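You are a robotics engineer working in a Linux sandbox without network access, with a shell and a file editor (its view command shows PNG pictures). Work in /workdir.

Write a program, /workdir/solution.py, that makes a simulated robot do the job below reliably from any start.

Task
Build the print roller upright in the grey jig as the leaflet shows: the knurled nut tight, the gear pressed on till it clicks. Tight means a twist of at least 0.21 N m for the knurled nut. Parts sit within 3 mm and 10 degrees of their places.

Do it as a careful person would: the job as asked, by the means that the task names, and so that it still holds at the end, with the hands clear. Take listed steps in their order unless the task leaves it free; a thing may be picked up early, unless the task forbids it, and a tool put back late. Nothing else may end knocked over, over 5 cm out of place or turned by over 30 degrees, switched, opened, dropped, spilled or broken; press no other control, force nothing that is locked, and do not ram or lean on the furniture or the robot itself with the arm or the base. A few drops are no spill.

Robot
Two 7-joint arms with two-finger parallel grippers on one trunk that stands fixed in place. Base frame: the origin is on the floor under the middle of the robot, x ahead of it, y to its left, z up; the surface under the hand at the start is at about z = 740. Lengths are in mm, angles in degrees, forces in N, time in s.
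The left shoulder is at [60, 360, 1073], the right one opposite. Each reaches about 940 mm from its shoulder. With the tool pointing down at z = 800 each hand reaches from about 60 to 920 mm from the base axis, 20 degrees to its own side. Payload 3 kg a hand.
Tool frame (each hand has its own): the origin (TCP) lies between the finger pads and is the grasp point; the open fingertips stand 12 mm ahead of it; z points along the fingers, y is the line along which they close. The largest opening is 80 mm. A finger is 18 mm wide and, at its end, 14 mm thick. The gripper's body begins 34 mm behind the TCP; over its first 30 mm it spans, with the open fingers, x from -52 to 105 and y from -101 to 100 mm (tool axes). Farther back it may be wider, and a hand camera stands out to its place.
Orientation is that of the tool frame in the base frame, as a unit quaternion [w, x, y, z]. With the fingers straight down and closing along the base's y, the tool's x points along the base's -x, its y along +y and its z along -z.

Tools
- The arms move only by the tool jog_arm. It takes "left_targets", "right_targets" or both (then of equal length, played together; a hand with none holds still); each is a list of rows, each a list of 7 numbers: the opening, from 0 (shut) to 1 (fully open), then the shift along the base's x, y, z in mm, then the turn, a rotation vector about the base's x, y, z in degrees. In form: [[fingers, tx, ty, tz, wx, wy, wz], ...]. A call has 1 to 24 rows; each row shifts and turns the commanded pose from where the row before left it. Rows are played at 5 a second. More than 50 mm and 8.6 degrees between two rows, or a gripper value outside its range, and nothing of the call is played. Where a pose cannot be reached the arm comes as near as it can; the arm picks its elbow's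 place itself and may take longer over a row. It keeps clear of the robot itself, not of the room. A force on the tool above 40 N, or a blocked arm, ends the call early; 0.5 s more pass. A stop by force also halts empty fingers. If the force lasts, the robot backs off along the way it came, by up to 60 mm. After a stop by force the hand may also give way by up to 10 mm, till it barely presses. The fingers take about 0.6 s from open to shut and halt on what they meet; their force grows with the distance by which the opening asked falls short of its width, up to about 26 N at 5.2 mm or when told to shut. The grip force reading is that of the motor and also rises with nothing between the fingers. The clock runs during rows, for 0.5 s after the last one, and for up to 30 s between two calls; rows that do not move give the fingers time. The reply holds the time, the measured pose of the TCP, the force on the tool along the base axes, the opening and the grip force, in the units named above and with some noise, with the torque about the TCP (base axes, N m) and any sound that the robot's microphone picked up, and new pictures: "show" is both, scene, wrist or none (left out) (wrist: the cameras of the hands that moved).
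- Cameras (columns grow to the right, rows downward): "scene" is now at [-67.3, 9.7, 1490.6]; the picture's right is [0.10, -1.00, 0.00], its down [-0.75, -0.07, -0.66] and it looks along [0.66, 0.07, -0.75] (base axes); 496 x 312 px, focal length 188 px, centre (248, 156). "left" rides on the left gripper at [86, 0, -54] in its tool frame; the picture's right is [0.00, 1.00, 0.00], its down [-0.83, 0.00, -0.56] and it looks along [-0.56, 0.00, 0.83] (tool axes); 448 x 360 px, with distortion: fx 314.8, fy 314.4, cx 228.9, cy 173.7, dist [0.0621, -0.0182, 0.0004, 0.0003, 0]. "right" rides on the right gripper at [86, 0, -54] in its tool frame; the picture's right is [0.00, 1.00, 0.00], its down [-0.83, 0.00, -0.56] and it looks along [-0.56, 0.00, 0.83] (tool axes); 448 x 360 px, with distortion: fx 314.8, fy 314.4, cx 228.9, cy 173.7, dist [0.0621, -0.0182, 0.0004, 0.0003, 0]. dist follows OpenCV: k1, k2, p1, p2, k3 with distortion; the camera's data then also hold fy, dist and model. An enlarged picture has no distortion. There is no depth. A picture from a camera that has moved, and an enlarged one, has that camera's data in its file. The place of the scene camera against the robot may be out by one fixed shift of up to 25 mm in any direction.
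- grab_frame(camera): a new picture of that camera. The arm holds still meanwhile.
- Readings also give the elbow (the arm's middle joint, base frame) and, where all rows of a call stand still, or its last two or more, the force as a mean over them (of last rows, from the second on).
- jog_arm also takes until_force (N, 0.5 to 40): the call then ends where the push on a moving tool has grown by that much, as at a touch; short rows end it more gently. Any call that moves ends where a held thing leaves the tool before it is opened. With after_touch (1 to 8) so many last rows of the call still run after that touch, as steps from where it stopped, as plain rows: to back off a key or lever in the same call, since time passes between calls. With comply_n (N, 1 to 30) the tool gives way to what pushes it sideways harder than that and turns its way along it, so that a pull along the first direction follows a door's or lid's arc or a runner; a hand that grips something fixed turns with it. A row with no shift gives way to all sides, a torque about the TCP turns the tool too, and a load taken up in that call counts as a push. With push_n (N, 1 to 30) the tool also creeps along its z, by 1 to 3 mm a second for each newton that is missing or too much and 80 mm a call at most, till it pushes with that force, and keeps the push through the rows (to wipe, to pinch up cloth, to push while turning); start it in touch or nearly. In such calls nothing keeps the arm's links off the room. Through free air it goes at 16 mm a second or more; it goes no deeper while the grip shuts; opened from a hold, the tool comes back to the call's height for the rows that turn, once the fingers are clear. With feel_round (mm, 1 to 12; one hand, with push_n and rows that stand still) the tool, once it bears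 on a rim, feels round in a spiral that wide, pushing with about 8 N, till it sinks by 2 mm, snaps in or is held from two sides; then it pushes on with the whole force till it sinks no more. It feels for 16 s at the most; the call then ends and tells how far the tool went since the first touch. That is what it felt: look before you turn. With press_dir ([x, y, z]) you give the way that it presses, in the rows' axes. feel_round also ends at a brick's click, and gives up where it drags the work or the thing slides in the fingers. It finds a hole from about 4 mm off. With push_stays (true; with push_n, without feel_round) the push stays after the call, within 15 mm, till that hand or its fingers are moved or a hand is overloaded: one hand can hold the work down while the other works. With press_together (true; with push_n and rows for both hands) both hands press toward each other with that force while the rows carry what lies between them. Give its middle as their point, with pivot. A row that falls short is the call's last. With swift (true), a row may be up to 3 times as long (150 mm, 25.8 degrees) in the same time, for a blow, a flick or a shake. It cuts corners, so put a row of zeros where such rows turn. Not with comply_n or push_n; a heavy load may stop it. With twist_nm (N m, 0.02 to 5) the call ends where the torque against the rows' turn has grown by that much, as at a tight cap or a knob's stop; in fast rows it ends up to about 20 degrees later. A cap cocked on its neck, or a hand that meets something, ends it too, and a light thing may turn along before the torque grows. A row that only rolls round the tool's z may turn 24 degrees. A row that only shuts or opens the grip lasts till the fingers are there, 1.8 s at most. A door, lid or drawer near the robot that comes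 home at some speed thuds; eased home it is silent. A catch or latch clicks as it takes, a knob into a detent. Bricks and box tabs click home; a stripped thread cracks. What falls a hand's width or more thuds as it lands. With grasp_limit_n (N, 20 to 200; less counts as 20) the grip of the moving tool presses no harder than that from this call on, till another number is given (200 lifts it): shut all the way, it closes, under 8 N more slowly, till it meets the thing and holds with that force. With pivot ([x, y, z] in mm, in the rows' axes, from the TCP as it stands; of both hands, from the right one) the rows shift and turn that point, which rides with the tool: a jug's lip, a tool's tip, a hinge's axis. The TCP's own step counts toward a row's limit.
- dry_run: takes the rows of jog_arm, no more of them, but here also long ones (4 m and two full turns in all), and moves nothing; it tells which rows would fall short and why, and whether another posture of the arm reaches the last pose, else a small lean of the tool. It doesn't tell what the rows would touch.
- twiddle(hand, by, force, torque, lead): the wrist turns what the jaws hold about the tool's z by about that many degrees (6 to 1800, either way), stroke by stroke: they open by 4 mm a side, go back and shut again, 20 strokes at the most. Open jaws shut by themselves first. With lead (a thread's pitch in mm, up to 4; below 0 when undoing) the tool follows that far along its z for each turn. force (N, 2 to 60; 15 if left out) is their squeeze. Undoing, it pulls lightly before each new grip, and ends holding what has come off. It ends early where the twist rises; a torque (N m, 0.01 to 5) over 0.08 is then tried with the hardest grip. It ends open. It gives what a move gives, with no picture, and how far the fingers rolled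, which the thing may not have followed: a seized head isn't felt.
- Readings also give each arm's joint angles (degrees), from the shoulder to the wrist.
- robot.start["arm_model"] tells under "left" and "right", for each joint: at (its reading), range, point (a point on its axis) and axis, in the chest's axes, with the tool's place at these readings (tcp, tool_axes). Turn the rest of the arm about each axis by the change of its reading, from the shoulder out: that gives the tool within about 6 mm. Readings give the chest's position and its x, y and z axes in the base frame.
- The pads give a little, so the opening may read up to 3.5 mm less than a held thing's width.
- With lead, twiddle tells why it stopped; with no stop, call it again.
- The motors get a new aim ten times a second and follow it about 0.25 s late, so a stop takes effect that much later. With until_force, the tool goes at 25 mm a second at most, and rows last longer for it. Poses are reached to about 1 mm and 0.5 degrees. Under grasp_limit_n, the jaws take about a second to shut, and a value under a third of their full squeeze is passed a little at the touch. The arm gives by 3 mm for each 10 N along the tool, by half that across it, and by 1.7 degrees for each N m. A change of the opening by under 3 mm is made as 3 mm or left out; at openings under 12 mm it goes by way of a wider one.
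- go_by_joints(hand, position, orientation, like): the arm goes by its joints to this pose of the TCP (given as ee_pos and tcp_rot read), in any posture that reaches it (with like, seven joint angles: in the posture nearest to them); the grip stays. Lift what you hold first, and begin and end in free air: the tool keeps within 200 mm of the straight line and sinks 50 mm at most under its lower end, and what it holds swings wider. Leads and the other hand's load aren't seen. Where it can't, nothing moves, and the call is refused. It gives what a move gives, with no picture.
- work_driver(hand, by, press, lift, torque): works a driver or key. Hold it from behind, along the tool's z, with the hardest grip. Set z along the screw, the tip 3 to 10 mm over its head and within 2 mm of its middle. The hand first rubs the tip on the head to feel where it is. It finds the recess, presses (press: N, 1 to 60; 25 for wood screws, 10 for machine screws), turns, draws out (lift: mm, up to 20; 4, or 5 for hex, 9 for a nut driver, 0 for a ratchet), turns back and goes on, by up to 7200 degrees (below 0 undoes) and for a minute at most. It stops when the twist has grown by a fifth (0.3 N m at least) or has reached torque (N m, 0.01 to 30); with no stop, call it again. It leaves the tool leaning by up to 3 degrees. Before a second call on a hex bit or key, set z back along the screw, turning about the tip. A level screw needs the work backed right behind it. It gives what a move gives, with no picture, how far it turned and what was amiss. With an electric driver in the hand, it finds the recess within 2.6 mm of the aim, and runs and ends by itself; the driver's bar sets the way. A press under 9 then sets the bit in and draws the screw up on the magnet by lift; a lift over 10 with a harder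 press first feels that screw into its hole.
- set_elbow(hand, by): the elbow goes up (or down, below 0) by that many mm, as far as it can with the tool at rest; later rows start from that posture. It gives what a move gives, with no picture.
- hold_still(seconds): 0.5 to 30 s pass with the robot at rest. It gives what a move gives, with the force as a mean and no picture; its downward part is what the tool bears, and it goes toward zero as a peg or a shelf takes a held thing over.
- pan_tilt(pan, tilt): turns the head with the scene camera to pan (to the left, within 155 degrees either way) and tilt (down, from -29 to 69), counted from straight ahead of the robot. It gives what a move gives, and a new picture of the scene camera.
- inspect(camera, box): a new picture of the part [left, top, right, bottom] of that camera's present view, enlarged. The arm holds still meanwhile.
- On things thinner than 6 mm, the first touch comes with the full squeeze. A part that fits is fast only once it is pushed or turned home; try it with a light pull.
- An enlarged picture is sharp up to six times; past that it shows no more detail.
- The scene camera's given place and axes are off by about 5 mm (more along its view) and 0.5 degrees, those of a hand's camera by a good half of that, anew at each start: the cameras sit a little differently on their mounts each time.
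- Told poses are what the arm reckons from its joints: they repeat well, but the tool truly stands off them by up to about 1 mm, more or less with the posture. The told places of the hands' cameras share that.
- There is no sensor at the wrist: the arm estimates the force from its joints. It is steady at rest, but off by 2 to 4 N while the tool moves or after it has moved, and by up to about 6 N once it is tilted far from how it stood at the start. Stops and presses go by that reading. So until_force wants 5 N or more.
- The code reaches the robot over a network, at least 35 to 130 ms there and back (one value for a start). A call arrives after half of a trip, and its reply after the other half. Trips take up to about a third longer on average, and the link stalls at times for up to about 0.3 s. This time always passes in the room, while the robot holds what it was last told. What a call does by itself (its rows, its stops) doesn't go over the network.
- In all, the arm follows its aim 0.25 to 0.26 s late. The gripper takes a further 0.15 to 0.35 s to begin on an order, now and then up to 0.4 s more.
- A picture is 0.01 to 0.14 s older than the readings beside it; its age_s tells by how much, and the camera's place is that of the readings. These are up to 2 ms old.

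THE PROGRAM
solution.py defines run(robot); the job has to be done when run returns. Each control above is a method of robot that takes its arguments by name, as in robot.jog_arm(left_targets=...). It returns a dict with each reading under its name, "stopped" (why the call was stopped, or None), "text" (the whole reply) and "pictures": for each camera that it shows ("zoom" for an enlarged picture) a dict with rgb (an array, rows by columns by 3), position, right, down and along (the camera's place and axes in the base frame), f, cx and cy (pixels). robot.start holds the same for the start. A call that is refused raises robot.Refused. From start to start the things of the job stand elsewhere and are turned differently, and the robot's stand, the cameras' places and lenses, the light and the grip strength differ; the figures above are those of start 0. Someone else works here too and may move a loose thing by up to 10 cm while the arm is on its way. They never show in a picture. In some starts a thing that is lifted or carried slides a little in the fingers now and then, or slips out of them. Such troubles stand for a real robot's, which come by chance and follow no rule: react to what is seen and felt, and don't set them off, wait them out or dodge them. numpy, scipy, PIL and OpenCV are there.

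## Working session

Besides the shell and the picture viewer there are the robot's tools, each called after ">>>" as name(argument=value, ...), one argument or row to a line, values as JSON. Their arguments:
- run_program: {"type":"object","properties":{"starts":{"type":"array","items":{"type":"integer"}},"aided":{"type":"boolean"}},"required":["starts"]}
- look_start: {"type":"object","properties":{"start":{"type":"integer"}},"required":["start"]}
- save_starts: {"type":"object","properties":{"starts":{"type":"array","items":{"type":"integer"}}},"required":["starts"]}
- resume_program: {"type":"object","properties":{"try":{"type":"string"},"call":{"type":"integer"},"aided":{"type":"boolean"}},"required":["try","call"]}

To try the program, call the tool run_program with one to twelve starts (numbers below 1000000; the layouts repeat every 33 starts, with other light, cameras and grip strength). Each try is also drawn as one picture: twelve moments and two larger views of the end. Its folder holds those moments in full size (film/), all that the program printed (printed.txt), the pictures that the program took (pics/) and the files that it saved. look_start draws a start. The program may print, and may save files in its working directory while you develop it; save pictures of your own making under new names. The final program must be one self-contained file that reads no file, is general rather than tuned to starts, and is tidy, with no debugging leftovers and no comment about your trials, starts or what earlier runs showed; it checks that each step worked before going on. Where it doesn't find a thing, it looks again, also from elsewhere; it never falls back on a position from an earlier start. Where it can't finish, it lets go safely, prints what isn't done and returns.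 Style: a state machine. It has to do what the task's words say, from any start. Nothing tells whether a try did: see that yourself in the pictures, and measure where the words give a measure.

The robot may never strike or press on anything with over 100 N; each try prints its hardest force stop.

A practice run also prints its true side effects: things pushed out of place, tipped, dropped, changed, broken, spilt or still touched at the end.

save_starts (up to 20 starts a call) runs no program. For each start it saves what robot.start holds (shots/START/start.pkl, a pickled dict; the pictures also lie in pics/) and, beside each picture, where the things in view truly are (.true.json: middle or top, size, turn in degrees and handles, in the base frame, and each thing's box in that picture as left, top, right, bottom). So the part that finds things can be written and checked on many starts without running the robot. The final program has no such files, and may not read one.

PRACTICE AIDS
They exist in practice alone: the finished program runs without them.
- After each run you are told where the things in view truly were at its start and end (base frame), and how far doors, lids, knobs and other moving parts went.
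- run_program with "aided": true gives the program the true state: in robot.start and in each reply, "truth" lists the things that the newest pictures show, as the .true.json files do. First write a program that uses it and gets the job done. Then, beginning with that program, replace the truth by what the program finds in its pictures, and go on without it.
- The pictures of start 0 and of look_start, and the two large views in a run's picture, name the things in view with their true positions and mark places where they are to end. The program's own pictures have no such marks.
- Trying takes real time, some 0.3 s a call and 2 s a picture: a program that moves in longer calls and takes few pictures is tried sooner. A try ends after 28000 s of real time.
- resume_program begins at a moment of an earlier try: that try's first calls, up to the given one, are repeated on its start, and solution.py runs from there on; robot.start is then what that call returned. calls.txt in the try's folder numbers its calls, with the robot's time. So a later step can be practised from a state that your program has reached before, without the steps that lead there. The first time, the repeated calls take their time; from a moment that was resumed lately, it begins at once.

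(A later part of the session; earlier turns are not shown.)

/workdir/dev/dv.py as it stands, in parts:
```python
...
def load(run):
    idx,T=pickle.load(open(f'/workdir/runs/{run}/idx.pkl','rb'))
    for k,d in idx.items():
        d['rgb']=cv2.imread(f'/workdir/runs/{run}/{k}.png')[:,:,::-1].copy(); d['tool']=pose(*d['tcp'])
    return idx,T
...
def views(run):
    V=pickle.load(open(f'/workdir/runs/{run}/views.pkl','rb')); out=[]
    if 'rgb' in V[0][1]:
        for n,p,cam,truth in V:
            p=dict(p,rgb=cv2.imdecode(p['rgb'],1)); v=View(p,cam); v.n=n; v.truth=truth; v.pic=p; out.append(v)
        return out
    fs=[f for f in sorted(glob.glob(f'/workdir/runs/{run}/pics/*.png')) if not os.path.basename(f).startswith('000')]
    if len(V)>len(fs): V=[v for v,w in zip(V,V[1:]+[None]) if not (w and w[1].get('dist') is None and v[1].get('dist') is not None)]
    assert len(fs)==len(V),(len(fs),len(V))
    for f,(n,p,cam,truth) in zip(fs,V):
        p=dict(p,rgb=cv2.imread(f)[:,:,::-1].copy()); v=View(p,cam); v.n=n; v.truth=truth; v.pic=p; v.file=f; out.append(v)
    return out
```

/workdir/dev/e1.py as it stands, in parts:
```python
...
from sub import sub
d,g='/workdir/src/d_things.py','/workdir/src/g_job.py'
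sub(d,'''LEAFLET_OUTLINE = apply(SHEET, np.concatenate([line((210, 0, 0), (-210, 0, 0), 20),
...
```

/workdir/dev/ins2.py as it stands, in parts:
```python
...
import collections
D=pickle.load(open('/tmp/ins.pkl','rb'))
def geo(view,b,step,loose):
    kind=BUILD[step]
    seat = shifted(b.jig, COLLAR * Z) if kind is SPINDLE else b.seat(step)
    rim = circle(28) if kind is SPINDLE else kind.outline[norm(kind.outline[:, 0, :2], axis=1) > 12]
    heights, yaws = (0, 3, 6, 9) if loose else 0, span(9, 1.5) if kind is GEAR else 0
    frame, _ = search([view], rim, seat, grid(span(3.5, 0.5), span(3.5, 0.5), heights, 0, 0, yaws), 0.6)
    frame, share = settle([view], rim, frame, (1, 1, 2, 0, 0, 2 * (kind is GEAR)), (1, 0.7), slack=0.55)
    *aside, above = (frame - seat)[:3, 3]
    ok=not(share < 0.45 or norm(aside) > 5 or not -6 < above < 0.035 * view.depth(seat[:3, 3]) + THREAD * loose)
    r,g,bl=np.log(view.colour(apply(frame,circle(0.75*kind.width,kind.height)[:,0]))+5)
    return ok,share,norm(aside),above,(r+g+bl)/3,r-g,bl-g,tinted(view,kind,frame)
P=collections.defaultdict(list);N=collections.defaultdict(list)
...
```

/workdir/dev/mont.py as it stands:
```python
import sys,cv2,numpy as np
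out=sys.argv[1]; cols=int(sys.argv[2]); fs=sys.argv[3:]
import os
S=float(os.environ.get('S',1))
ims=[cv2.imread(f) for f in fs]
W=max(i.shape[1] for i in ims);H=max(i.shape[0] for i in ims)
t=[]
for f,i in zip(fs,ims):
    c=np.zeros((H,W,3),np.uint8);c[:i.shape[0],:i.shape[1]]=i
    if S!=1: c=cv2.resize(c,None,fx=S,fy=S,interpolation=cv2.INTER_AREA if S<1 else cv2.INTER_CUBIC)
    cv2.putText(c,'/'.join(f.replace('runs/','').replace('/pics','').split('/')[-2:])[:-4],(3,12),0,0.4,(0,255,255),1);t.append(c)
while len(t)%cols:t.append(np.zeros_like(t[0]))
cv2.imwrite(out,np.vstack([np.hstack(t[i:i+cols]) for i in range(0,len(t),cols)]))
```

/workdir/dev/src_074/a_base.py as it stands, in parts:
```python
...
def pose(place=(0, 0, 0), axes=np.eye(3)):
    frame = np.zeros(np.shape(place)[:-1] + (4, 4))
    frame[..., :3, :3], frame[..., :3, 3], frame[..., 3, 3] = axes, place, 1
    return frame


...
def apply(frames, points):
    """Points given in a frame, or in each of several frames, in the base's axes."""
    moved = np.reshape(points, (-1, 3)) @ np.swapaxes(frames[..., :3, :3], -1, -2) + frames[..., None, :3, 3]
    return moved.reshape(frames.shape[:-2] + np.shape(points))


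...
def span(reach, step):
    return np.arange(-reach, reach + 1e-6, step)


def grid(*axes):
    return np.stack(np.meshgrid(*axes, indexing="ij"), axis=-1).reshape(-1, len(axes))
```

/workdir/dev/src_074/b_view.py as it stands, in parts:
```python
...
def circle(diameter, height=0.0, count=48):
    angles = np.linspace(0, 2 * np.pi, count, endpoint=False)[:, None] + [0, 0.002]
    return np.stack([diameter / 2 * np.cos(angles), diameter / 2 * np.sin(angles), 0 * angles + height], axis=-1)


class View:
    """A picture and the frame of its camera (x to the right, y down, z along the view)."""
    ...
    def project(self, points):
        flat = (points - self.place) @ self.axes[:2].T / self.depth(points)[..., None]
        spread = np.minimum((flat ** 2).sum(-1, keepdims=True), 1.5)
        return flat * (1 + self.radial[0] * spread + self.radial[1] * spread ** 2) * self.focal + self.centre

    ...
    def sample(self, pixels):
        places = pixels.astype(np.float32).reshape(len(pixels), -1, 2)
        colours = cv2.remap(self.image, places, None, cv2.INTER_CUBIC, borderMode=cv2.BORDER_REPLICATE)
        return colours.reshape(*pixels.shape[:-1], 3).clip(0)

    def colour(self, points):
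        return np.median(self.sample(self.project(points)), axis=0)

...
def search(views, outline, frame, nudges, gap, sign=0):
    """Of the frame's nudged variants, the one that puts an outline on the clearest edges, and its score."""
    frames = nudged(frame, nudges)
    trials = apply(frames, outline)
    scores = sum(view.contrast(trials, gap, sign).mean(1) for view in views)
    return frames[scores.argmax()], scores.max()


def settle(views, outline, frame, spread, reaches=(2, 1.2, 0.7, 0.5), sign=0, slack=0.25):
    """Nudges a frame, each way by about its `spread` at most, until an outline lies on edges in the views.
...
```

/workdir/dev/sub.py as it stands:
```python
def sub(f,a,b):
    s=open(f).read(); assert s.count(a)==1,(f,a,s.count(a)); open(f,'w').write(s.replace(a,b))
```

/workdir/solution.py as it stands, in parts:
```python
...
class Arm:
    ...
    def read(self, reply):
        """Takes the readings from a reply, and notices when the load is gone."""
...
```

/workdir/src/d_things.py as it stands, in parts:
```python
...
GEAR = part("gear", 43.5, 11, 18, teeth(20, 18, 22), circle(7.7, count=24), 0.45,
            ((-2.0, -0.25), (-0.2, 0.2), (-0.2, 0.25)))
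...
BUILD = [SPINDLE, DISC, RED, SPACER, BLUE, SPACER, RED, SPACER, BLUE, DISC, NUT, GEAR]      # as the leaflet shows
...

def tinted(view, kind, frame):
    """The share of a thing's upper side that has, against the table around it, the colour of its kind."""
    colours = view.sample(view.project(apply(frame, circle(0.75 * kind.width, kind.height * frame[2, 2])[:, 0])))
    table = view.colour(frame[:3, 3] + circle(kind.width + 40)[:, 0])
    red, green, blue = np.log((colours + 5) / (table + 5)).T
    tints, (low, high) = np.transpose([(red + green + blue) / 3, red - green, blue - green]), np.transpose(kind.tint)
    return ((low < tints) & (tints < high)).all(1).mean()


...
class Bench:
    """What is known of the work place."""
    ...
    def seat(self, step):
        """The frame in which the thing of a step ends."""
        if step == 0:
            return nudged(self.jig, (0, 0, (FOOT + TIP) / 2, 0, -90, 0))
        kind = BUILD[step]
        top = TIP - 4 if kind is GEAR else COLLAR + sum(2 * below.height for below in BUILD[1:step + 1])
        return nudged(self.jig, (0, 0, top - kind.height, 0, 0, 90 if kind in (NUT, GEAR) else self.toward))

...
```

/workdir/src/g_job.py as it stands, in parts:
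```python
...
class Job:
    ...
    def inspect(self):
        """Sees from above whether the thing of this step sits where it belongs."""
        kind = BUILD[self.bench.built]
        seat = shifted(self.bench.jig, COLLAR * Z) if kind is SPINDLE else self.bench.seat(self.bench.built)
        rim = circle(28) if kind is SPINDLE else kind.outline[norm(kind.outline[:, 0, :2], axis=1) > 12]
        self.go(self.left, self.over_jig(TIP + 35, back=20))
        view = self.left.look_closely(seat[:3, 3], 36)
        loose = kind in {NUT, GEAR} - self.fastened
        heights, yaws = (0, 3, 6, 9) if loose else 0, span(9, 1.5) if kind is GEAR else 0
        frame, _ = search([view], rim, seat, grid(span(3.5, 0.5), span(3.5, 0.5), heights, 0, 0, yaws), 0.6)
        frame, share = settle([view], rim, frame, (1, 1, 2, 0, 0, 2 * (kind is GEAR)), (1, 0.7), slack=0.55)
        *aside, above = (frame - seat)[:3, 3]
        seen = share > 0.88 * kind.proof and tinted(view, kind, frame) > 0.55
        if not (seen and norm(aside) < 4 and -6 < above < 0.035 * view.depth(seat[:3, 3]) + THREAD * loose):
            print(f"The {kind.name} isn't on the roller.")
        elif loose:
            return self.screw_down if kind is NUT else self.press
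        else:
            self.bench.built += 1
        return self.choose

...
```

```bash
cd /workdir && cat src/*.py | cmp - solution.py && cmp solution.py runs/078_start661/solution.py && cp -r src dev/src_078; ls runs/078_start661/pics | grep png | head -34 | tr '\n' ' '; echo; sed -n 60,100p runs/078_start661/calls.txt | awk '{printf "%s %s %s; ", $1,$2,$4}'
```

```text
000_left.png 000_right.png 000_scene.png 007_left.png 011_left.png 015_left.png 020_left.png 025_left.png 029_left.png 033_left.png 037_left.png 040_left.png 046_left.png 063_zoom.png 066_zoom.png 070_left.png 086_left.png 096_left.png 100_left.png 111_zoom.png 120_zoom.png 123_left.png 134_left.png 143_zoom.png 146_zoom.png 150_left.png 160_left.png 169_zoom.png 172_left.png 182_left.png 191_zoom.png 195_zoom.png 199_left.png 210_left.png 
60 140.7 jog_arm; 61 144.3 go_by_joints; 62 148.8 jog_arm; 63 150.7 jog_arm; 64 152.1 jog_arm; 65 154.0 jog_arm; 66 158.8 go_by_joints; 67 160.1 hold_still; 68 160.2 grab_frame; 69 163.6 jog_arm; 70 164.7 jog_arm; 71 167.9 jog_arm; 72 169.1 jog_arm; 73 170.3 jog_arm; 74 172.5 jog_arm; 75 175.0 go_by_joints; 76 176.3 hold_still; 77 176.4 grab_frame; 78 184.0 go_by_joints; 79 185.3 hold_still; 80 185.4 grab_frame; 81 188.6 jog_arm; 82 189.6 jog_arm; 83 192.8 jog_arm; 84 194.6 jog_arm; 85 196.3 jog_arm; 86 201.0 go_by_joints; 87 203.9 go_by_joints; 88 205.2 hold_still; 89 205.3 inspect; 90 208.1 go_by_joints; 91 210.8 jog_arm; 92 213.0 jog_arm; 93 215.2 jog_arm; 94 216.4 jog_arm; 95 220.2 go_by_joints; 96 221.4 hold_still; 97 221.5 inspect; 98 225.7 go_by_joints; 99 227.0 hold_still; 100 227.1 grab_frame; 
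```

```bash
cd /workdir && p=runs/078_start661/pics; python dev/mont.py dev/m0.png 4 $p/086_left.png $p/096_left.png $p/100_left.png $p/111_zoom.png; cat $p/086_left.json; echo; cat $p/096_left.json
```

```text
{"position": [800.9, 304.6, 890.8], "right": [0.0023, -0.9536, -0.3011], "down": [-0.8247, -0.1721, 0.5387], "along": [-0.5656, 0.2471, -0.7868], "f": 314.8, "cx": 228.9, "cy": 173.7, "fy": 314.4, "dist": [0.0621, -0.0182, 0.0004, 0.0003, 0], "model": "radial", "age_s": 0.026}
{"position": [715.0, 321.2, 1161.9], "right": [0.7072, -0.707, 0.0013], "down": [-0.707, -0.7072, 0.0022], "along": [-0.0006, -0.0024, -1.0], "f": 314.8, "cx": 228.9, "cy": 173.7, "fy": 314.4, "dist": [0.0621, -0.0182, 0.0004, 0.0003, 0], "model": "radial", "age_s": 0.017}
```

View /workdir/dev/m0.png

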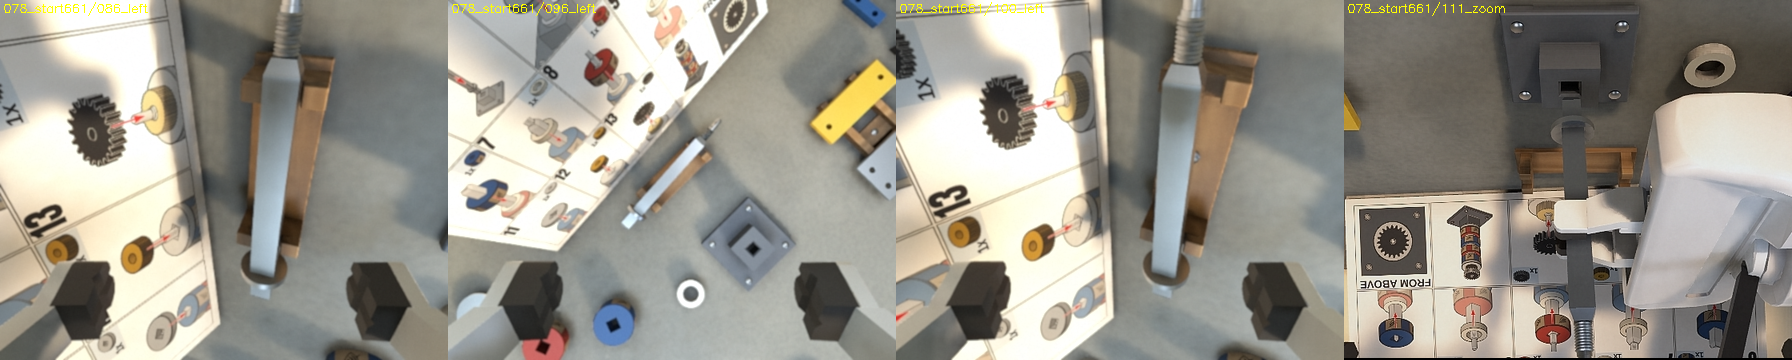

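```bash
cd /workdir/dev && cat > ins3.py <<'E'
from dv import *
import collections
D=[(d[0],d[2],d[2]==d[3],d[4],dict(d[5],rgb=cv2.imdecode(d[5]['rgb'],1)),d[6]) for d in pickle.load(open('/tmp/ins.pkl','rb'))]
def fit(view,b,step,loose,w=3.5):
    kind=BUILD[step]; seat=b.seat(step); rim=kind.outline[norm(kind.outline[:, 0, :2], axis=1) > 12]
    frame,_=search([view],rim,seat,grid(span(w,0.5),span(w,0.5),(0,3,6,9) if loose else 0,0,0,span(9,1.5) if kind is GEAR else 0),0.6)
    return settle([view],rim,frame,(1,1,2,0,0,2*(kind is GEAR)),(1,0.7),slack=0.55)
def tints(view,kind,frame):
    c=view.sample(view.project(apply(frame,circle(0.75*kind.width,kind.height)[:,0]))); t=view.colour(frame[:3,3]+circle(kind.width+40)[:,0])
    r,g,b=np.log((c+5)/(t+5)).T; return np.median([(r+g+b)/3,r-g,b-g],axis=1)
P=collections.defaultdict(list); runs=set()
for run,step,loose,jig,p,cam in D:
    if step==0: continue
    v=View(p,cam); b=Bench(); b.jig=jig; f,s=fit(v,b,step,loose); P[step].append((s,tinted(v,BUILD[step],f),*tints(v,BUILD[step],f))); runs.add(run)
# runs without logs: spacer (top one) and gear pictures, told by their outline alone
for d in sorted(glob.glob('/workdir/runs/0[67]*_start*')):
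    if os.path.exists(d+'/views.pkl'): continue
    for fj in sorted(glob.glob(d+'/pics/*_zoom.json'))[-9:]:
        J=json.load(open(fj)); pos=np.array(J['position'])
        if J['along'][2]>-0.98 or not 1040<pos[2]<1070: continue
        xy=min(((715,135),(715,185),(765,135),(815,285),(765,185),(815,235),(765,235)),key=lambda q:norm(pos[:2]-q))
        if norm(pos[:2]-xy)>20: continue
        v=View(dict(J,rgb=cv2.imread(fj[:-4]+'png')[:,:,::-1]),pose(pos,np.transpose([J['right'],J['down'],J['along']]))); b=Bench(); b.jig=pose((*xy,770)); runs.add(d)
        for step in (7,11):
            f,s=fit(v,b,step,False,6)
            if s>0.85: P[step].append((s,tinted(v,BUILD[step],f),*tints(v,BUILD[step],f)))
print(len(runs))
for k,a in sorted(P.items()):
    a=np.array(a); print(k,BUILD[k].name[:6],len(a),'min',a.min(0),'max',a.max(0)[2:],'sd',a.std(0)[2:],BUILD[k].tint)
E
timeout 560 python ins3.py
```

```text
84
1 bearer 38 min [ 1.    0.98  0.37 -0.01 -0.1 ] max [0.81 0.06 0.03] sd [0.09 0.02 0.03] ((-0.6, 1.5), (-0.2, 0.2), (-0.25, 0.25))
2 red ri 38 min [ 1.    0.81 -0.22  0.7  -0.17] max [-0.11  0.85 -0.05] sd [0.03 0.04 0.03] ((-1.2, 0.6), (0.45, 1.5), (-0.4, 0.2))
3 white  38 min [ 0.88  0.83  0.41  0.03 -0.14] max [0.61 0.08 0.  ] sd [0.05 0.01 0.03] ((0.0, 1.5), (-0.2, 0.2), (-0.25, 0.25))
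4 blue r 38 min [ 1.    1.   -0.54 -0.4   0.33] max [-0.11 -0.23  0.47] sd [0.09 0.03 0.03] ((-1.2, 0.6), (-0.9, -0.1), (0.25, 0.9))
5 white  38 min [ 1.    0.83  0.23 -0.01 -0.1 ] max [0.55 0.08 0.  ] sd [0.07 0.02 0.03] ((0.0, 1.5), (-0.2, 0.2), (-0.25, 0.25))
6 red ri 38 min [ 1.    1.   -0.65  0.66 -0.08] max [-0.24  0.79  0.01] sd [0.1  0.03 0.02] ((-1.2, 0.6), (0.45, 1.5), (-0.4, 0.2))
7 white  83 min [ 0.85  0.    0.04 -0.02 -0.95] max [0.48 0.25 0.05] sd [0.1  0.03 0.14] ((0.0, 1.5), (-0.2, 0.2), (-0.25, 0.25))
8 blue r 38 min [ 1.    1.   -0.62 -0.36  0.35] max [-0.18 -0.22  0.46] sd [0.11 0.04 0.03] ((-1.2, 0.6), (-0.9, -0.1), (0.25, 0.9))
9 bearer 38 min [ 0.92  1.    0.17 -0.09  0.01] max [0.74 0.03 0.13] sd [0.14 0.02 0.02] ((-0.6, 1.5), (-0.2, 0.2), (-0.25, 0.25))
10 knurle 76 min [ 0.67  0.77 -0.35  0.08 -1.03] max [ 0.41  0.29 -0.79] sd [0.18 0.04 0.05] ((-1.0, 0.8), (0.0, 0.45), (-1.6, -0.4))
11 gear 157 min [ 0.86  0.94 -1.15 -0.08  0.  ] max [-0.41  0.04  0.13] sd [0.13 0.02 0.02] ((-2.0, -0.25), (-0.2, 0.2), (-0.2, 0.25))
```

```bash
cd /workdir/dev && cat >> ins3.py <<'E'
a=np.array(P[7]); print('spacer lows',a[np.argsort(a[:,2])[:7]].round(2).tolist()); print('gear highs',np.sort(np.array(P[11])[:,2])[-6:]); print('disc lows',np.sort(np.array(P[9])[:,2])[:4])
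E
timeout 560 python ins3.py | tail -3
```

```text
spacer lows [[0.88, 0.0, 0.04, 0.25, -0.95], [1.0, 0.92, 0.11, -0.02, 0.05], [1.0, 1.0, 0.18, 0.05, -0.05], [1.0, 1.0, 0.2, 0.04, -0.03], [1.0, 0.94, 0.21, 0.05, -0.04], [1.0, 1.0, 0.22, 0.02, -0.03], [1.0, 1.0, 0.22, 0.04, -0.03]]
gear highs [-0.56 -0.56 -0.56 -0.54 -0.42 -0.41]
disc lows [0.17 0.18 0.21 0.21]
```

```bash
cd /workdir && python - <<'E'
import sys; sys.path.insert(0,'dev')
from sub import sub
d='src/d_things.py'; g='src/g_job.py'
if 'uneven' not in open(d).read():
    sub(d,"def tinted(view, kind, frame):","def tinted(view, kind, frame, uneven=0.0):")
    sub(d,"    return ((low < tints) & (tints < high)).all(1).mean()\n","    slack = X * uneven      # by how much the light on the thing may differ from that on the table\n    return ((low - slack < tints) & (tints < high + slack)).all(1).mean()\n")
    sub(g,"tinted(view, kind, frame) > 0.55","tinted(view, kind, frame, uneven=0.18) > 0.55")
E
sed -i 's/tinted(view,kind,frame)$/tinted(view,kind,frame,0.18)/; s/    ok=not(share.*/    ok=share>0.88*kind.proof and tinted(view,kind,frame,0.18)>0.55 and norm(aside)<4 and -6<above<0.035*view.depth(seat[:3,3])+THREAD*loose/' dev/ins2.py
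(cd dev && python ins2.py | awk '{o=""; for(i=1;i<=NF&&$i!="min";i++) o=o" "$i; printf "%s;", o}'); echo; awk 'length>120' src/*.py; ./mk.sh final; python -m pyflakes solution.py 2>&1 | head -3; grep -n "open(\|truth\|pickle" solution.py
```

```text
 pos (0, 1) spindl ok 1.0; pos (1, 2) bearer ok 1.0; pos (2, 3) red ri ok 1.0; pos (3, 4) white ok 1.0; pos (4, 5) blue r ok 1.0; pos (5, 6) white ok 1.0; pos (6, 7) red ri ok 1.0; pos (7, 8) white ok 1.0; pos (8, 9) blue r ok 1.0; pos (9, 10) bearer ok 1.0; pos (10, 10) knurle ok 1.0; pos (10, 11) knurle ok 1.0; pos (11, 11) gear ok 1.0; pos (11, 12) gear ok 1.0; neg 1 bearer ok 0.0; neg 2 red ri ok 0.0; neg 3 white ok 0.0; neg 4 blue r ok 0.0; neg 5 white ok 0.0; neg 6 red ri ok 0.0; neg 7 white ok 0.0; neg 8 blue r ok 0.0; neg 9 bearer ok 0.0; neg 10 knurle ok 0.0; neg 11 gear ok 0.0;
1492 solution.py
python3.13: No module named pyflakes
```

>>> run_program(
  starts=[702,705,707,708,709,711,713,714,716,718,722,725],
)

```text
start 702: the program ran to its end; ended at 886 s after 373 calls; force stops 0; side effects: none; picture: runs/079_start702/film.png
truly, at the start (base frame, mm): square spindle middle [713.0, 320.0, 769.0], turned 0.0 degrees; bearer disc middle [528.0, -8.0, 744.0], turned 132.0 degrees; red print ring middle [289.0, 154.0, 750.0], turned 114.0 degrees; white spacer middle [538.0, 246.0, 744.0], turned 54.0 degrees; blue print ring middle [628.0, 33.0, 750.0], turned -66.0 degrees; white spacer middle [817.0, 290.0, 744.0], turned 73.0 degrees; red print ring middle [565.0, 168.0, 750.0], turned 136.0 degrees; white spacer middle [818.0, 153.0, 744.0], turned -19.0 degrees; blue print ring middle [721.0, 71.0, 750.0], turned 91.0 degrees; bearer disc middle [418.0, 159.0, 744.0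], turned -96.0 degrees; knurled nut middle [467.0, 403.0, 746.0], turned -60.0 degrees; black drive gear middle [434.0, 273.0, 745.0], turned 139.0 degrees; leaflet middle [776.0, 463.0, 873.0], turned 1.0 degrees
truly, at the end (base frame, mm): square spindle middle [715.0, 185.0, 840.0], turned 1.0 degrees; bearer disc middle [715.0, 185.0, 895.0], turned 89.0 degrees; red print ring middle [715.0, 185.0, 794.0], turned 92.0 degrees; blue print ring middle [715.0, 185.0, 823.0], turned -89.0 degrees; red print ring middle [715.0, 185.0, 852.0], turned 180.0 degrees; blue print ring middle [715.0, 185.0, 881.0], turned 89.0 degrees; bearer disc middle [715.0, 185.0, 780.0], turned -88.0 degrees; knurled nut middle [715.0, 185.0, 905.0], turned 47.0 degrees; black drive gear middle [715.0, 185.0, 921.0], turned 124.0 degrees
The print roller is built.

start 705: the program ran to its end; ended at 981 s after 386 calls; force stops 0; side effects: none; picture: runs/079_start705/film.png
truly, at the start (base frame, mm): square spindle middle [763.0, 270.0, 769.0], turned 0.0 degrees; bearer disc middle [649.0, 128.0, 744.0], turned 57.0 degrees; red print ring middle [584.0, 272.0, 750.0], turned 169.0 degrees; white spacer middle [463.0, 53.0, 744.0], turned -32.0 degrees; blue print ring middle [424.0, -49.0, 750.0], turned 174.0 degrees; white spacer middle [562.0, 177.0, 744.0], turned -121.0 degrees; red print ring middle [861.0, 194.0, 750.0], turned 168.0 degrees; white spacer middle [815.0, -54.0, 744.0], turned 90.0 degrees; blue print ring middle [822.0, 28.0, 750.0], turned 152.0 degrees; bearer disc middle [404.0, 192.0, 744.0], turned -27.0 degrees; knurled nut middle [716.0, 10.0, 746.0], turned -126.0 degrees; black drive gear middle [391.0,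 76.0, 745.0], turned 174.0 degrees; leaflet middle [853.0, 411.0, 873.0], turned 3.0 degrees
truly, at the end (base frame, mm): square spindle middle [765.0, 135.0, 840.0], turned 0.0 degrees; bearer disc middle [765.0, 135.0, 895.0], turned -94.0 degrees; red print ring middle [765.0, 135.0, 852.0], turned -3.0 degrees; blue print ring middle [766.0, 135.0, 823.0], turned 179.0 degrees; red print ring middle [765.0, 135.0, 794.0], turned 179.0 degrees; blue print ring middle [765.0, 135.0, 881.0], turned 176.0 degrees; bearer disc middle [765.0, 136.0, 780.0], turned -1.0 degrees; knurled nut middle [765.0, 135.0, 905.0], turned 21.0 degrees; black drive gear middle [765.0, 135.0, 921.0], turned -1.0 degrees
The print roller is built.

start 707: the program ran to its end; ended at 901 s after 386 calls; force stops 0; side effects: none; picture: runs/079_start707/film.png
truly, at the start (base frame, mm): square spindle middle [763.0, 320.0, 769.0], turned 0.0 degrees; bearer disc middle [423.0, -19.0, 744.0], turned -2.0 degrees; red print ring middle [785.0, -26.0, 750.0], turned 40.0 degrees; white spacer middle [320.0, 224.0, 744.0], turned 147.0 degrees; blue print ring middle [563.0, 8.0, 750.0], turned 22.0 degrees; white spacer middle [632.0, 331.0, 744.0], turned 173.0 degrees; red print ring middle [737.0, 80.0, 750.0], turned -133.0 degrees; white spacer middle [858.0, 124.0, 744.0], turned -70.0 degrees; blue print ring middle [648.0, 85.0, 750.0], turned 44.0 degrees; bearer disc middle [437.0, 211.0, 744.0], turned -10.0 degrees; knurled nut middle [845.0, 277.0, 746.0], turned 179.0 degrees; black drive gear middle [434.0, 335.0, 745.0], turned -85.0 degrees; leaflet middle [765.0, 479.0, 873.0], turned 0.0 degrees
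truly, at the end (base frame, mm): square spindle middle [765.0, 185.0, 840.0], turned 1.0 degrees; bearer disc middle [765.0, 185.0, 780.0], turned 1.0 degrees; red print ring middle [765.0, 185.0, 852.0], turned 90.0 degrees; blue print ring middle [765.0, 185.0, 823.0], turned 1.0 degrees; red print ring middle [765.0, 185.0, 794.0], turned -89.0 degrees; blue print ring middle [765.0, 185.0, 881.0], turned 89.0 degrees; bearer disc middle [765.0, 185.0, 895.0], turned -1.0 degrees; knurled nut middle [765.0, 185.0, 905.0], turned 157.0 degrees; black drive gear middle [765.0, 185.0, 921.0], turned 70.0 degrees
pick: the fingers closed to 0 mm, not on the bearer disc
The print roller is built.

start 708: the program ran to its end; ended at 1010 s after 390 calls; force stops 0; side effects: none; picture: runs/079_start708/film.png
truly, at the start (base frame, mm): square spindle middle [763.0, 270.0, 769.0], turned 0.0 degrees; bearer disc middle [562.0, -166.0, 744.0], turned 179.0 degrees; red print ring middle [524.0, 186.0, 750.0], turned 149.0 degrees; white spacer middle [618.0, 277.0, 744.0], turned -155.0 degrees; blue print ring middle [401.0, 360.0, 750.0], turned -164.0 degrees; white spacer middle [618.0, 64.0, 744.0], turned -114.0 degrees; red print ring middle [855.0, 72.0, 750.0], turned -110.0 degrees; white spacer middle [707.0, -93.0, 744.0], turned 22.0 degrees; blue print ring middle [633.0, 197.0, 750.0], turned 180.0 degrees; bearer disc middle [504.0, 63.0, 744.0], turned -52.0 degrees; knurled nut middle [733.0, 9.0, 746.0], turned 108.0 degrees; black drive gear middle [383.0, 159.0, 745.0], turned 57.0 degrees; leaflet middle [778.0, 430.0, 873.0], turned 1.0 degrees; feed table middle [987.0, 83.0, 757.0], turned 0.0 degrees
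truly, at the end (base frame, mm): square spindle middle [765.0, 135.0, 840.0], turned 0.0 degrees; bearer disc middle [765.0, 135.0, 780.0], turned 178.0 degrees; red print ring middle [765.0, 135.0, 852.0], turned 177.0 degrees; blue print ring middle [765.0, 135.0, 881.0], turned -4.0 degrees; red print ring middle [765.0, 135.0, 794.0], turned -90.0 degrees; blue print ring middle [765.0, 135.0, 823.0], turned 178.0 degrees; bearer disc middle [765.0, 135.0, 895.0], turned -4.0 degrees; knurled nut middle [765.0, 135.0, 905.0], turned 71.0 degrees; black drive gear middle [765.0, 135.0, 921.0], turned -146.0 degrees
mount: the bearer disc slipped out of the fingers
recover: the left arm was stopped: stopped in row 1 (left hand): the held thing left the tool; the commanded pose is now the measured one
mount: the knurled nut slipped out of the fingers
The knurled nut isn't on the roller.
The print roller is built.

start 709: the program ran to its end; ended at 947 s after 389 calls; force stops 0; side effects: none; picture: runs/079_start709/film.png
truly, at the start (base frame, mm): square spindle middle [713.0, 370.0, 769.0], turned 0.0 degrees; bearer disc middle [466.0, 207.0, 744.0], turned 131.0 degrees; red print ring middle [553.0, 296.0, 750.0], turned -82.0 degrees; white spacer middle [399.0, 391.0, 744.0], turned -131.0 degrees; blue print ring middle [395.0, 24.0, 750.0], turned -12.0 degrees; white spacer middle [758.0, 138.0, 744.0], turned 80.0 degrees; red print ring middle [816.0, 219.0, 750.0], turned 104.0 degrees; white spacer middle [589.0, 219.0, 744.0], turned 169.0 degrees; blue print ring middle [565.0, 77.0, 750.0], turned 79.0 degrees; bearer disc middle [315.0, 248.0, 744.0], turned 3.0 degrees; knurled nut middle [818.0, 289.0, 746.0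], turned -173.0 degrees; black drive gear middle [686.0, 89.0, 745.0], turned -106.0 degrees; leaflet middle [680.0, 520.0, 873.0], turned 1.0 degrees; feed table middle [937.0, 183.0, 757.0], turned 0.0 degrees
truly, at the end (base frame, mm): square spindle middle [715.0, 235.0, 840.0], turned 0.0 degrees; bearer disc middle [715.0, 235.0, 895.0], turned 86.0 degrees; red print ring middle [715.0, 235.0, 794.0], turned -90.0 degrees; blue print ring middle [715.0, 235.0, 881.0], turned -4.0 degrees; red print ring middle [715.0, 235.0, 852.0], turned 178.0 degrees; blue print ring middle [715.0, 235.0, 823.0], turned 89.0 degrees; bearer disc middle [715.0, 235.0, 780.0], turned 0.0 degrees; knurled nut middle [715.0, 235.0, 905.0], turned -124.0 degrees; black drive gear middle [715.0, 235.0, 921.0], turned -129.0 degrees
set_aside: the knurled nut slipped out of the fingers
mount: the white spacer slipped out of the fingers
The print roller is built.

start 711: the program ran to its end; ended at 953 s after 406 calls; force stops 0; side effects: none; picture: runs/079_start711/film.png
truly, at the start (base frame, mm): square spindle middle [713.0, 320.0, 769.0], turned 0.0 degrees; bearer disc middle [556.0, -68.0, 744.0], turned -173.0 degrees; red print ring middle [397.0, 127.0, 750.0], turned 62.0 degrees; white spacer middle [570.0, 275.0, 744.0], turned -178.0 degrees; blue print ring middle [621.0, 122.0, 750.0], turned -140.0 degrees; white spacer middle [629.0, 217.0, 744.0], turned 12.0 degrees; red print ring middle [638.0, -14.0, 750.0], turned -105.0 degrees; white spacer middle [814.0, 182.0, 744.0], turned -93.0 degrees; blue print ring middle [845.0, 49.0, 750.0], turned -74.0 degrees; bearer disc middle [499.0, 70.0, 744.0], turned 60.0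 degrees; knurled nut middle [449.0, 238.0, 746.0], turned 100.0 degrees; black drive gear middle [290.0, -19.0, 745.0], turned -17.0 degrees; leaflet middle [667.0, 472.0, 873.0], turned 0.0 degrees
truly, at the end (base frame, mm): square spindle middle [715.0, 185.0, 840.0], turned 2.0 degrees; bearer disc middle [715.0, 185.0, 780.0], turned -178.0 degrees; red print ring middle [715.0, 185.0, 852.0], turned 90.0 degrees; blue print ring middle [715.0, 185.0, 823.0], turned -89.0 degrees; red print ring middle [715.0, 184.0, 794.0], turned -88.0 degrees; blue print ring middle [715.0, 185.0, 881.0], turned -1.0 degrees; bearer disc middle [715.0, 185.0, 895.0], turned 88.0 degrees; knurled nut middle [715.0, 185.0, 905.0], turned -155.0 degrees; black drive gear middle [715.0, 185.0, 921.0], turned -55.0 degrees; leaflet middle [667.0, 472.0, 873.0], turned 0.0 degrees
mount: the blue ring slipped out of the fingers
mount: the gear slipped out of the fingers
The print roller is built.

start 713: the program ran to its end; ended at 847 s after 360 calls; force stops 0; side effects: none; picture: runs/079_start713/film.png
truly, at the start (base frame, mm): square spindle middle [713.0, 370.0, 769.0], turned 0.0 degrees; bearer disc middle [506.0, 103.0, 744.0], turned 117.0 degrees; red print ring middle [447.0, 425.0, 750.0], turned -178.0 degrees; white spacer middle [585.0, 392.0, 744.0], turned 177.0 degrees; blue print ring middle [322.0, 240.0, 750.0], turned -99.0 degrees; white spacer middle [391.0, 120.0, 744.0], turned 102.0 degrees; red print ring middle [637.0, 18.0, 750.0], turned 74.0 degrees; white spacer middle [607.0, 167.0, 744.0], turned 129.0 degrees; blue print ring middle [773.0, 35.0, 750.0], turned 105.0 degrees; bearer disc middle [417.0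, 267.0, 744.0], turned -11.0 degrees; knurled nut middle [432.0, 179.0, 746.0], turned 178.0 degrees; black drive gear middle [311.0, 130.0, 745.0], turned -151.0 degrees; leaflet middle [715.0, 529.0, 873.0], turned 0.0 degrees
truly, at the end (base frame, mm): square spindle middle [715.0, 235.0, 840.0], turned 1.0 degrees; bearer disc middle [715.0, 235.0, 780.0], turned 91.0 degrees; red print ring middle [715.0, 235.0, 852.0], turned 179.0 degrees; blue print ring middle [715.0, 235.0, 823.0], turned -90.0 degrees; red print ring middle [715.0, 235.0, 794.0], turned 91.0 degrees; blue print ring middle [715.0, 235.0, 881.0], turned 178.0 degrees; bearer disc middle [715.0, 235.0, 895.0], turned -92.0 degrees; knurled nut middle [715.0, 235.0, 905.0], turned 147.0 degrees; black drive gear middle [715.0, 235.0, 921.0], turned 16.0 degrees
pick: the knurled nut slipped out of the fingers
The print roller is built.

start 714: the program ran to its end; ended at 944 s after 389 calls; force stops 0; side effects: none; picture: runs/079_start714/film.png
truly, at the start (base frame, mm): square spindle middle [713.0, 370.0, 769.0], turned 0.0 degrees; bearer disc middle [588.0, 299.0, 744.0], turned -51.0 degrees; red print ring middle [401.0, 299.0, 750.0], turned 173.0 degrees; white spacer middle [590.0, -15.0, 744.0], turned 19.0 degrees; blue print ring middle [429.0, 170.0, 750.0], turned 28.0 degrees; white spacer middle [598.0, 125.0, 744.0], turned 6.0 degrees; red print ring middle [811.0, 106.0, 750.0], turned -170.0 degrees; white spacer middle [873.0, 348.0, 744.0], turned -116.0 degrees; blue print ring middle [735.0, 16.0, 750.0], turned 68.0 degrees; bearer disc middle [485.0, 295.0, 744.0], turned -123.0 degrees; knurled nut middle [535.0, 195.0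, 746.0], turned 78.0 degrees; black drive gear middle [325.0, 180.0, 745.0], turned 159.0 degrees; leaflet middle [715.0, 529.0, 873.0], turned 0.0 degrees
truly, at the end (base frame, mm): square spindle middle [715.0, 235.0, 840.0], turned 2.0 degrees; bearer disc middle [715.0, 235.0, 780.0], turned 2.0 degrees; red print ring middle [715.0, 235.0, 794.0], turned -178.0 degrees; blue print ring middle [716.0, 235.0, 823.0], turned 2.0 degrees; red print ring middle [715.0, 235.0, 852.0], turned -179.0 degrees; blue print ring middle [716.0, 236.0, 881.0], turned 90.0 degrees; bearer disc middle [716.0, 235.0, 895.0], turned -90.0 degrees; knurled nut middle [715.0, 235.0, 905.0], turned 72.0 degrees; black drive gear middle [715.0, 235.0, 921.0], turned -38.0 degrees
The print roller is built.

start 716: the program ran to its end; ended at 894 s after 384 calls; force stops 0; side effects: none; picture: runs/079_start716/film.png
truly, at the start (base frame, mm): square spindle middle [713.0, 320.0, 769.0], turned 0.0 degrees; bearer disc middle [484.0, 415.0, 744.0], turned 108.0 degrees; red print ring middle [560.0, 117.0, 750.0], turned -103.0 degrees; white spacer middle [529.0, 236.0, 744.0], turned 42.0 degrees; blue print ring middle [459.0, 33.0, 750.0], turned -1.0 degrees; white spacer middle [327.0, 197.0, 744.0], turned -55.0 degrees; red print ring middle [719.0, 29.0, 750.0], turned -135.0 degrees; white spacer middle [827.0, 262.0, 744.0], turned -31.0 degrees; blue print ring middle [613.0, -32.0, 750.0], turned 74.0 degrees; bearer disc middle [639.0, 239.0, 744.0], turned 160.0 degrees; knurled nut middle [404.0, 227.0, 746.0], turned -119.0 degrees; black drive gear middle [305.0, 16.0, 745.0], turned -114.0 degrees
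truly, at the end (base frame, mm): square spindle middle [715.0, 185.0, 840.0], turned 2.0 degrees; bearer disc middle [715.0, 185.0, 895.0], turned 88.0 degrees; red print ring middle [715.0, 185.0, 794.0], turned -89.0 degrees; blue print ring middle [716.0, 185.0, 823.0], turned 1.0 degrees; red print ring middle [715.0, 185.0, 852.0], turned -90.0 degrees; blue print ring middle [715.0, 185.0, 881.0], turned 89.0 degrees; bearer disc middle [715.0, 185.0, 780.0], turned 91.0 degrees; knurled nut middle [715.0, 185.0, 905.0], turned 28.0 degrees; black drive gear middle [715.0, 185.0, 921.0], turned -128.0 degrees
The print roller is built.

start 718: the program ran to its end; ended at 1034 s after 440 calls; force stops 0; side effects: none; picture: runs/079_start718/film.png
truly, at the start (base frame, mm): square spindle middle [713.0, 270.0, 769.0], turned 0.0 degrees; bearer disc middle [323.0, 200.0, 744.0], turned 168.0 degrees; red print ring middle [598.0, 19.0, 750.0], turned -34.0 degrees; white spacer middle [614.0, 140.0, 744.0], turned 65.0 degrees; blue print ring middle [808.0, 64.0, 750.0], turned 131.0 degrees; white spacer middle [692.0, 211.0, 744.0], turned -147.0 degrees; red print ring middle [774.0, -27.0, 750.0], turned 63.0 degrees; white spacer middle [559.0, 258.0, 744.0], turned -36.0 degrees; blue print ring middle [819.0, 168.0, 750.0], turned -134.0 degrees; bearer disc middle [536.0, 134.0, 744.0], turned -43.0 degrees; knurled nut middle [355.0, -20.0, 746.0], turned -121.0 degrees; black drive gear middle [467.0, 304.0, 745.0], turned 111.0 degrees; leaflet middle [797.0, 402.0, 873.0], turned -1.0 degrees
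truly, at the end (base frame, mm): square spindle middle [715.0, 135.0, 840.0], turned 1.0 degrees; bearer disc middle [715.0, 135.0, 780.0], turned -179.0 degrees; red print ring middle [715.0, 135.0, 794.0], turned 0.0 degrees; blue print ring middle [715.0, 135.0, 881.0], turned 177.0 degrees; red print ring middle [715.0, 135.0, 852.0], turned 89.0 degrees; blue print ring middle [715.0, 135.0, 823.0], turned -90.0 degrees; bearer disc middle [715.0, 135.0, 895.0], turned -3.0 degrees; knurled nut middle [715.0, 135.0, 905.0], turned -137.0 degrees; black drive gear middle [715.0, 135.0, 921.0], turned -109.0 degrees
pick: the red ring slipped out of the fingers
pick: the knurled nut slipped out of the fingers
The print roller is built.

start 722: the program ran to its end; ended at 996 s after 411 calls; force stops 0; side effects: none; picture: runs/079_start722/film.png
truly, at the start (base frame, mm): square spindle middle [763.0, 370.0, 769.0], turned 0.0 degrees; bearer disc middle [619.0, 83.0, 744.0], turned -129.0 degrees; red print ring middle [376.0, 144.0, 750.0], turned -125.0 degrees; white spacer middle [481.0, 122.0, 744.0], turned -3.0 degrees; blue print ring middle [738.0, 311.0, 750.0], turned -176.0 degrees; white spacer middle [671.0, 276.0, 744.0], turned 62.0 degrees; red print ring middle [877.0, 139.0, 750.0], turned -39.0 degrees; white spacer middle [857.0, 365.0, 744.0], turned -117.0 degrees; blue print ring middle [780.0, 84.0, 750.0], turned 157.0 degrees; bearer disc middle [598.0, 198.0, 744.0], turned 104.0 degrees; knurled nut middle [572.0, 340.0, 746.0], turned 40.0 degrees; black drive gear middle [414.0, 297.0, 745.0], turned -100.0 degrees; leaflet middle [753.0, 523.0, 873.0], turned 1.0 degrees
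truly, at the end (base frame, mm): square spindle middle [765.0, 235.0, 840.0], turned 0.0 degrees; bearer disc middle [765.0, 235.0, 895.0], turned -92.0 degrees; red print ring middle [765.0, 235.0, 852.0], turned -91.0 degrees; blue print ring middle [765.0, 235.0, 881.0], turned -92.0 degrees; red print ring middle [765.0, 235.0, 794.0], turned 1.0 degrees; blue print ring middle [765.0, 235.0, 823.0], turned 180.0 degrees; bearer disc middle [765.0, 235.0, 780.0], turned 90.0 degrees; knurled nut middle [765.0, 235.0, 905.0], turned -17.0 degrees; black drive gear middle [765.0, 235.0, 921.0], turned 53.0 degrees
pick: the knurled nut slipped out of the fingers
The print roller is built.

start 725: the program ran to its end; ended at 977 s after 406 calls; force stops 0; side effects: none; picture: runs/079_start725/film.png
truly, at the start (base frame, mm): square spindle middle [713.0, 320.0, 769.0], turned 0.0 degrees; bearer disc middle [607.0, -97.0, 744.0], turned -38.0 degrees; red print ring middle [511.0, 164.0, 750.0], turned -66.0 degrees; white spacer middle [392.0, 270.0, 744.0], turned 143.0 degrees; blue print ring middle [620.0, 171.0, 750.0], turned -135.0 degrees; white spacer middle [446.0, -22.0, 744.0], turned -107.0 degrees; red print ring middle [825.0, 180.0, 750.0], turned 165.0 degrees; white spacer middle [682.0, 17.0, 744.0], turned -148.0 degrees; blue print ring middle [818.0, 10.0, 750.0], turned 134.0 degrees; bearer disc middle [316.0, 305.0, 744.0], turned -110.0 degrees; knurled nut middle [828.0, 314.0, 746.0], turned 147.0 degrees; black drive gear middle [553.0, 316.0, 745.0], turned -169.0 degrees; leaflet middle [682.0, 481.0, 873.0], turned 0.0 degrees
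truly, at the end (base frame, mm): square spindle middle [715.0, 185.0, 840.0], turned -2.0 degrees; bearer disc middle [715.0, 185.0, 780.0], turned -3.0 degrees; red print ring middle [715.0, 185.0, 852.0], turned -95.0 degrees; blue print ring middle [715.0, 185.0, 823.0], turned -93.0 degrees; red print ring middle [715.0, 185.0, 794.0], turned 177.0 degrees; blue print ring middle [715.0, 185.0, 881.0], turned 174.0 degrees; bearer disc middle [715.0, 185.0, 895.0], turned 174.0 degrees; knurled nut middle [715.0, 185.0, 905.0], turned 75.0 degrees; black drive gear middle [715.0, 185.0, 921.0], turned -2.0 degrees; leaflet middle [682.0, 481.0, 873.0], turned 0.0 degrees
mount: the blue ring slipped out of the fingers
The print roller is built.
```

```bash
cd /workdir && ls -l --time-style=full-iso solution.py && python3 -c "import ast;ast.parse(open('solution.py').read());print('parses')" && wc -l solution.py && grep -nE "truth|open\(|pickle|imwrite|\.save\(|np\.load" solution.py; ls -dlt --time-style=full-iso */ | head -8; find . -maxdepth 3 -type d -name '*079*' | head -15 | xargs -r ls -dl --time-style=full-iso
```

```text
-rw-r--r-- 1 agent agent 79911 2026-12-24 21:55:03.987107097 +0000 solution.py
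parses
1492 solution.py
drwxr-xr-x 242 agent agent 12288 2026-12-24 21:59:35.741769458 +0000 runs/
drwxr-xr-x  10 agent agent  4096 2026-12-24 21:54:10.165755726 +0000 dev/
drwxr-xr-x   2 agent agent  4096 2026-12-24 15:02:30.825812229 +0000 src/
drwxr-xr-x 137 agent agent  4096 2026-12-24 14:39:21.604655354 +0000 shots/
drwxr-xr-x   2 agent agent  4096 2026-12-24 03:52:42.900719512 +0000 pics/
drwxr-xr-x   3 agent agent  4096 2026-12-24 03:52:42.895300533 +0000 start0/
drwxr-xr-x 4 agent agent 4096 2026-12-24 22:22:14.497826768 +0000 ./runs/079_start702
drwxr-xr-x 4 agent agent 4096 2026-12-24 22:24:13.289831779 +0000 ./runs/079_start705
drwxr-xr-x 4 agent agent 4096 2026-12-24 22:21:28.081824810 +0000 ./runs/079_start707
drwxr-xr-x 4 agent agent 4096 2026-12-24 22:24:10.133831645 +0000 ./runs/079_start708
drwxr-xr-x 4 agent agent 4096 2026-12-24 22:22:56.277828530 +0000 ./runs/079_start709
drwxr-xr-x 4 agent agent 4096 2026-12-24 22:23:06.557828964 +0000 ./runs/079_start711
drwxr-xr-x 4 agent agent 4096 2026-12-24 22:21:08.509823985 +0000 ./runs/079_start713
drwxr-xr-x 4 agent agent 4096 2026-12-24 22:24:11.369831698 +0000 ./runs/079_start714
drwxr-xr-x 4 agent agent 4096 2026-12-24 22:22:09.485826557 +0000 ./runs/079_start716
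drwxr-xr-x 4 agent agent 4096 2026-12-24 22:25:08.033834088 +0000 ./runs/079_start718
drwxr-xr-x 4 agent agent 4096 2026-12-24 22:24:47.289833213 +0000 ./runs/079_start722
drwxr-xr-x 4 agent agent 4096 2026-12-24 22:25:04.933833957 +0000 ./runs/079_start725
```

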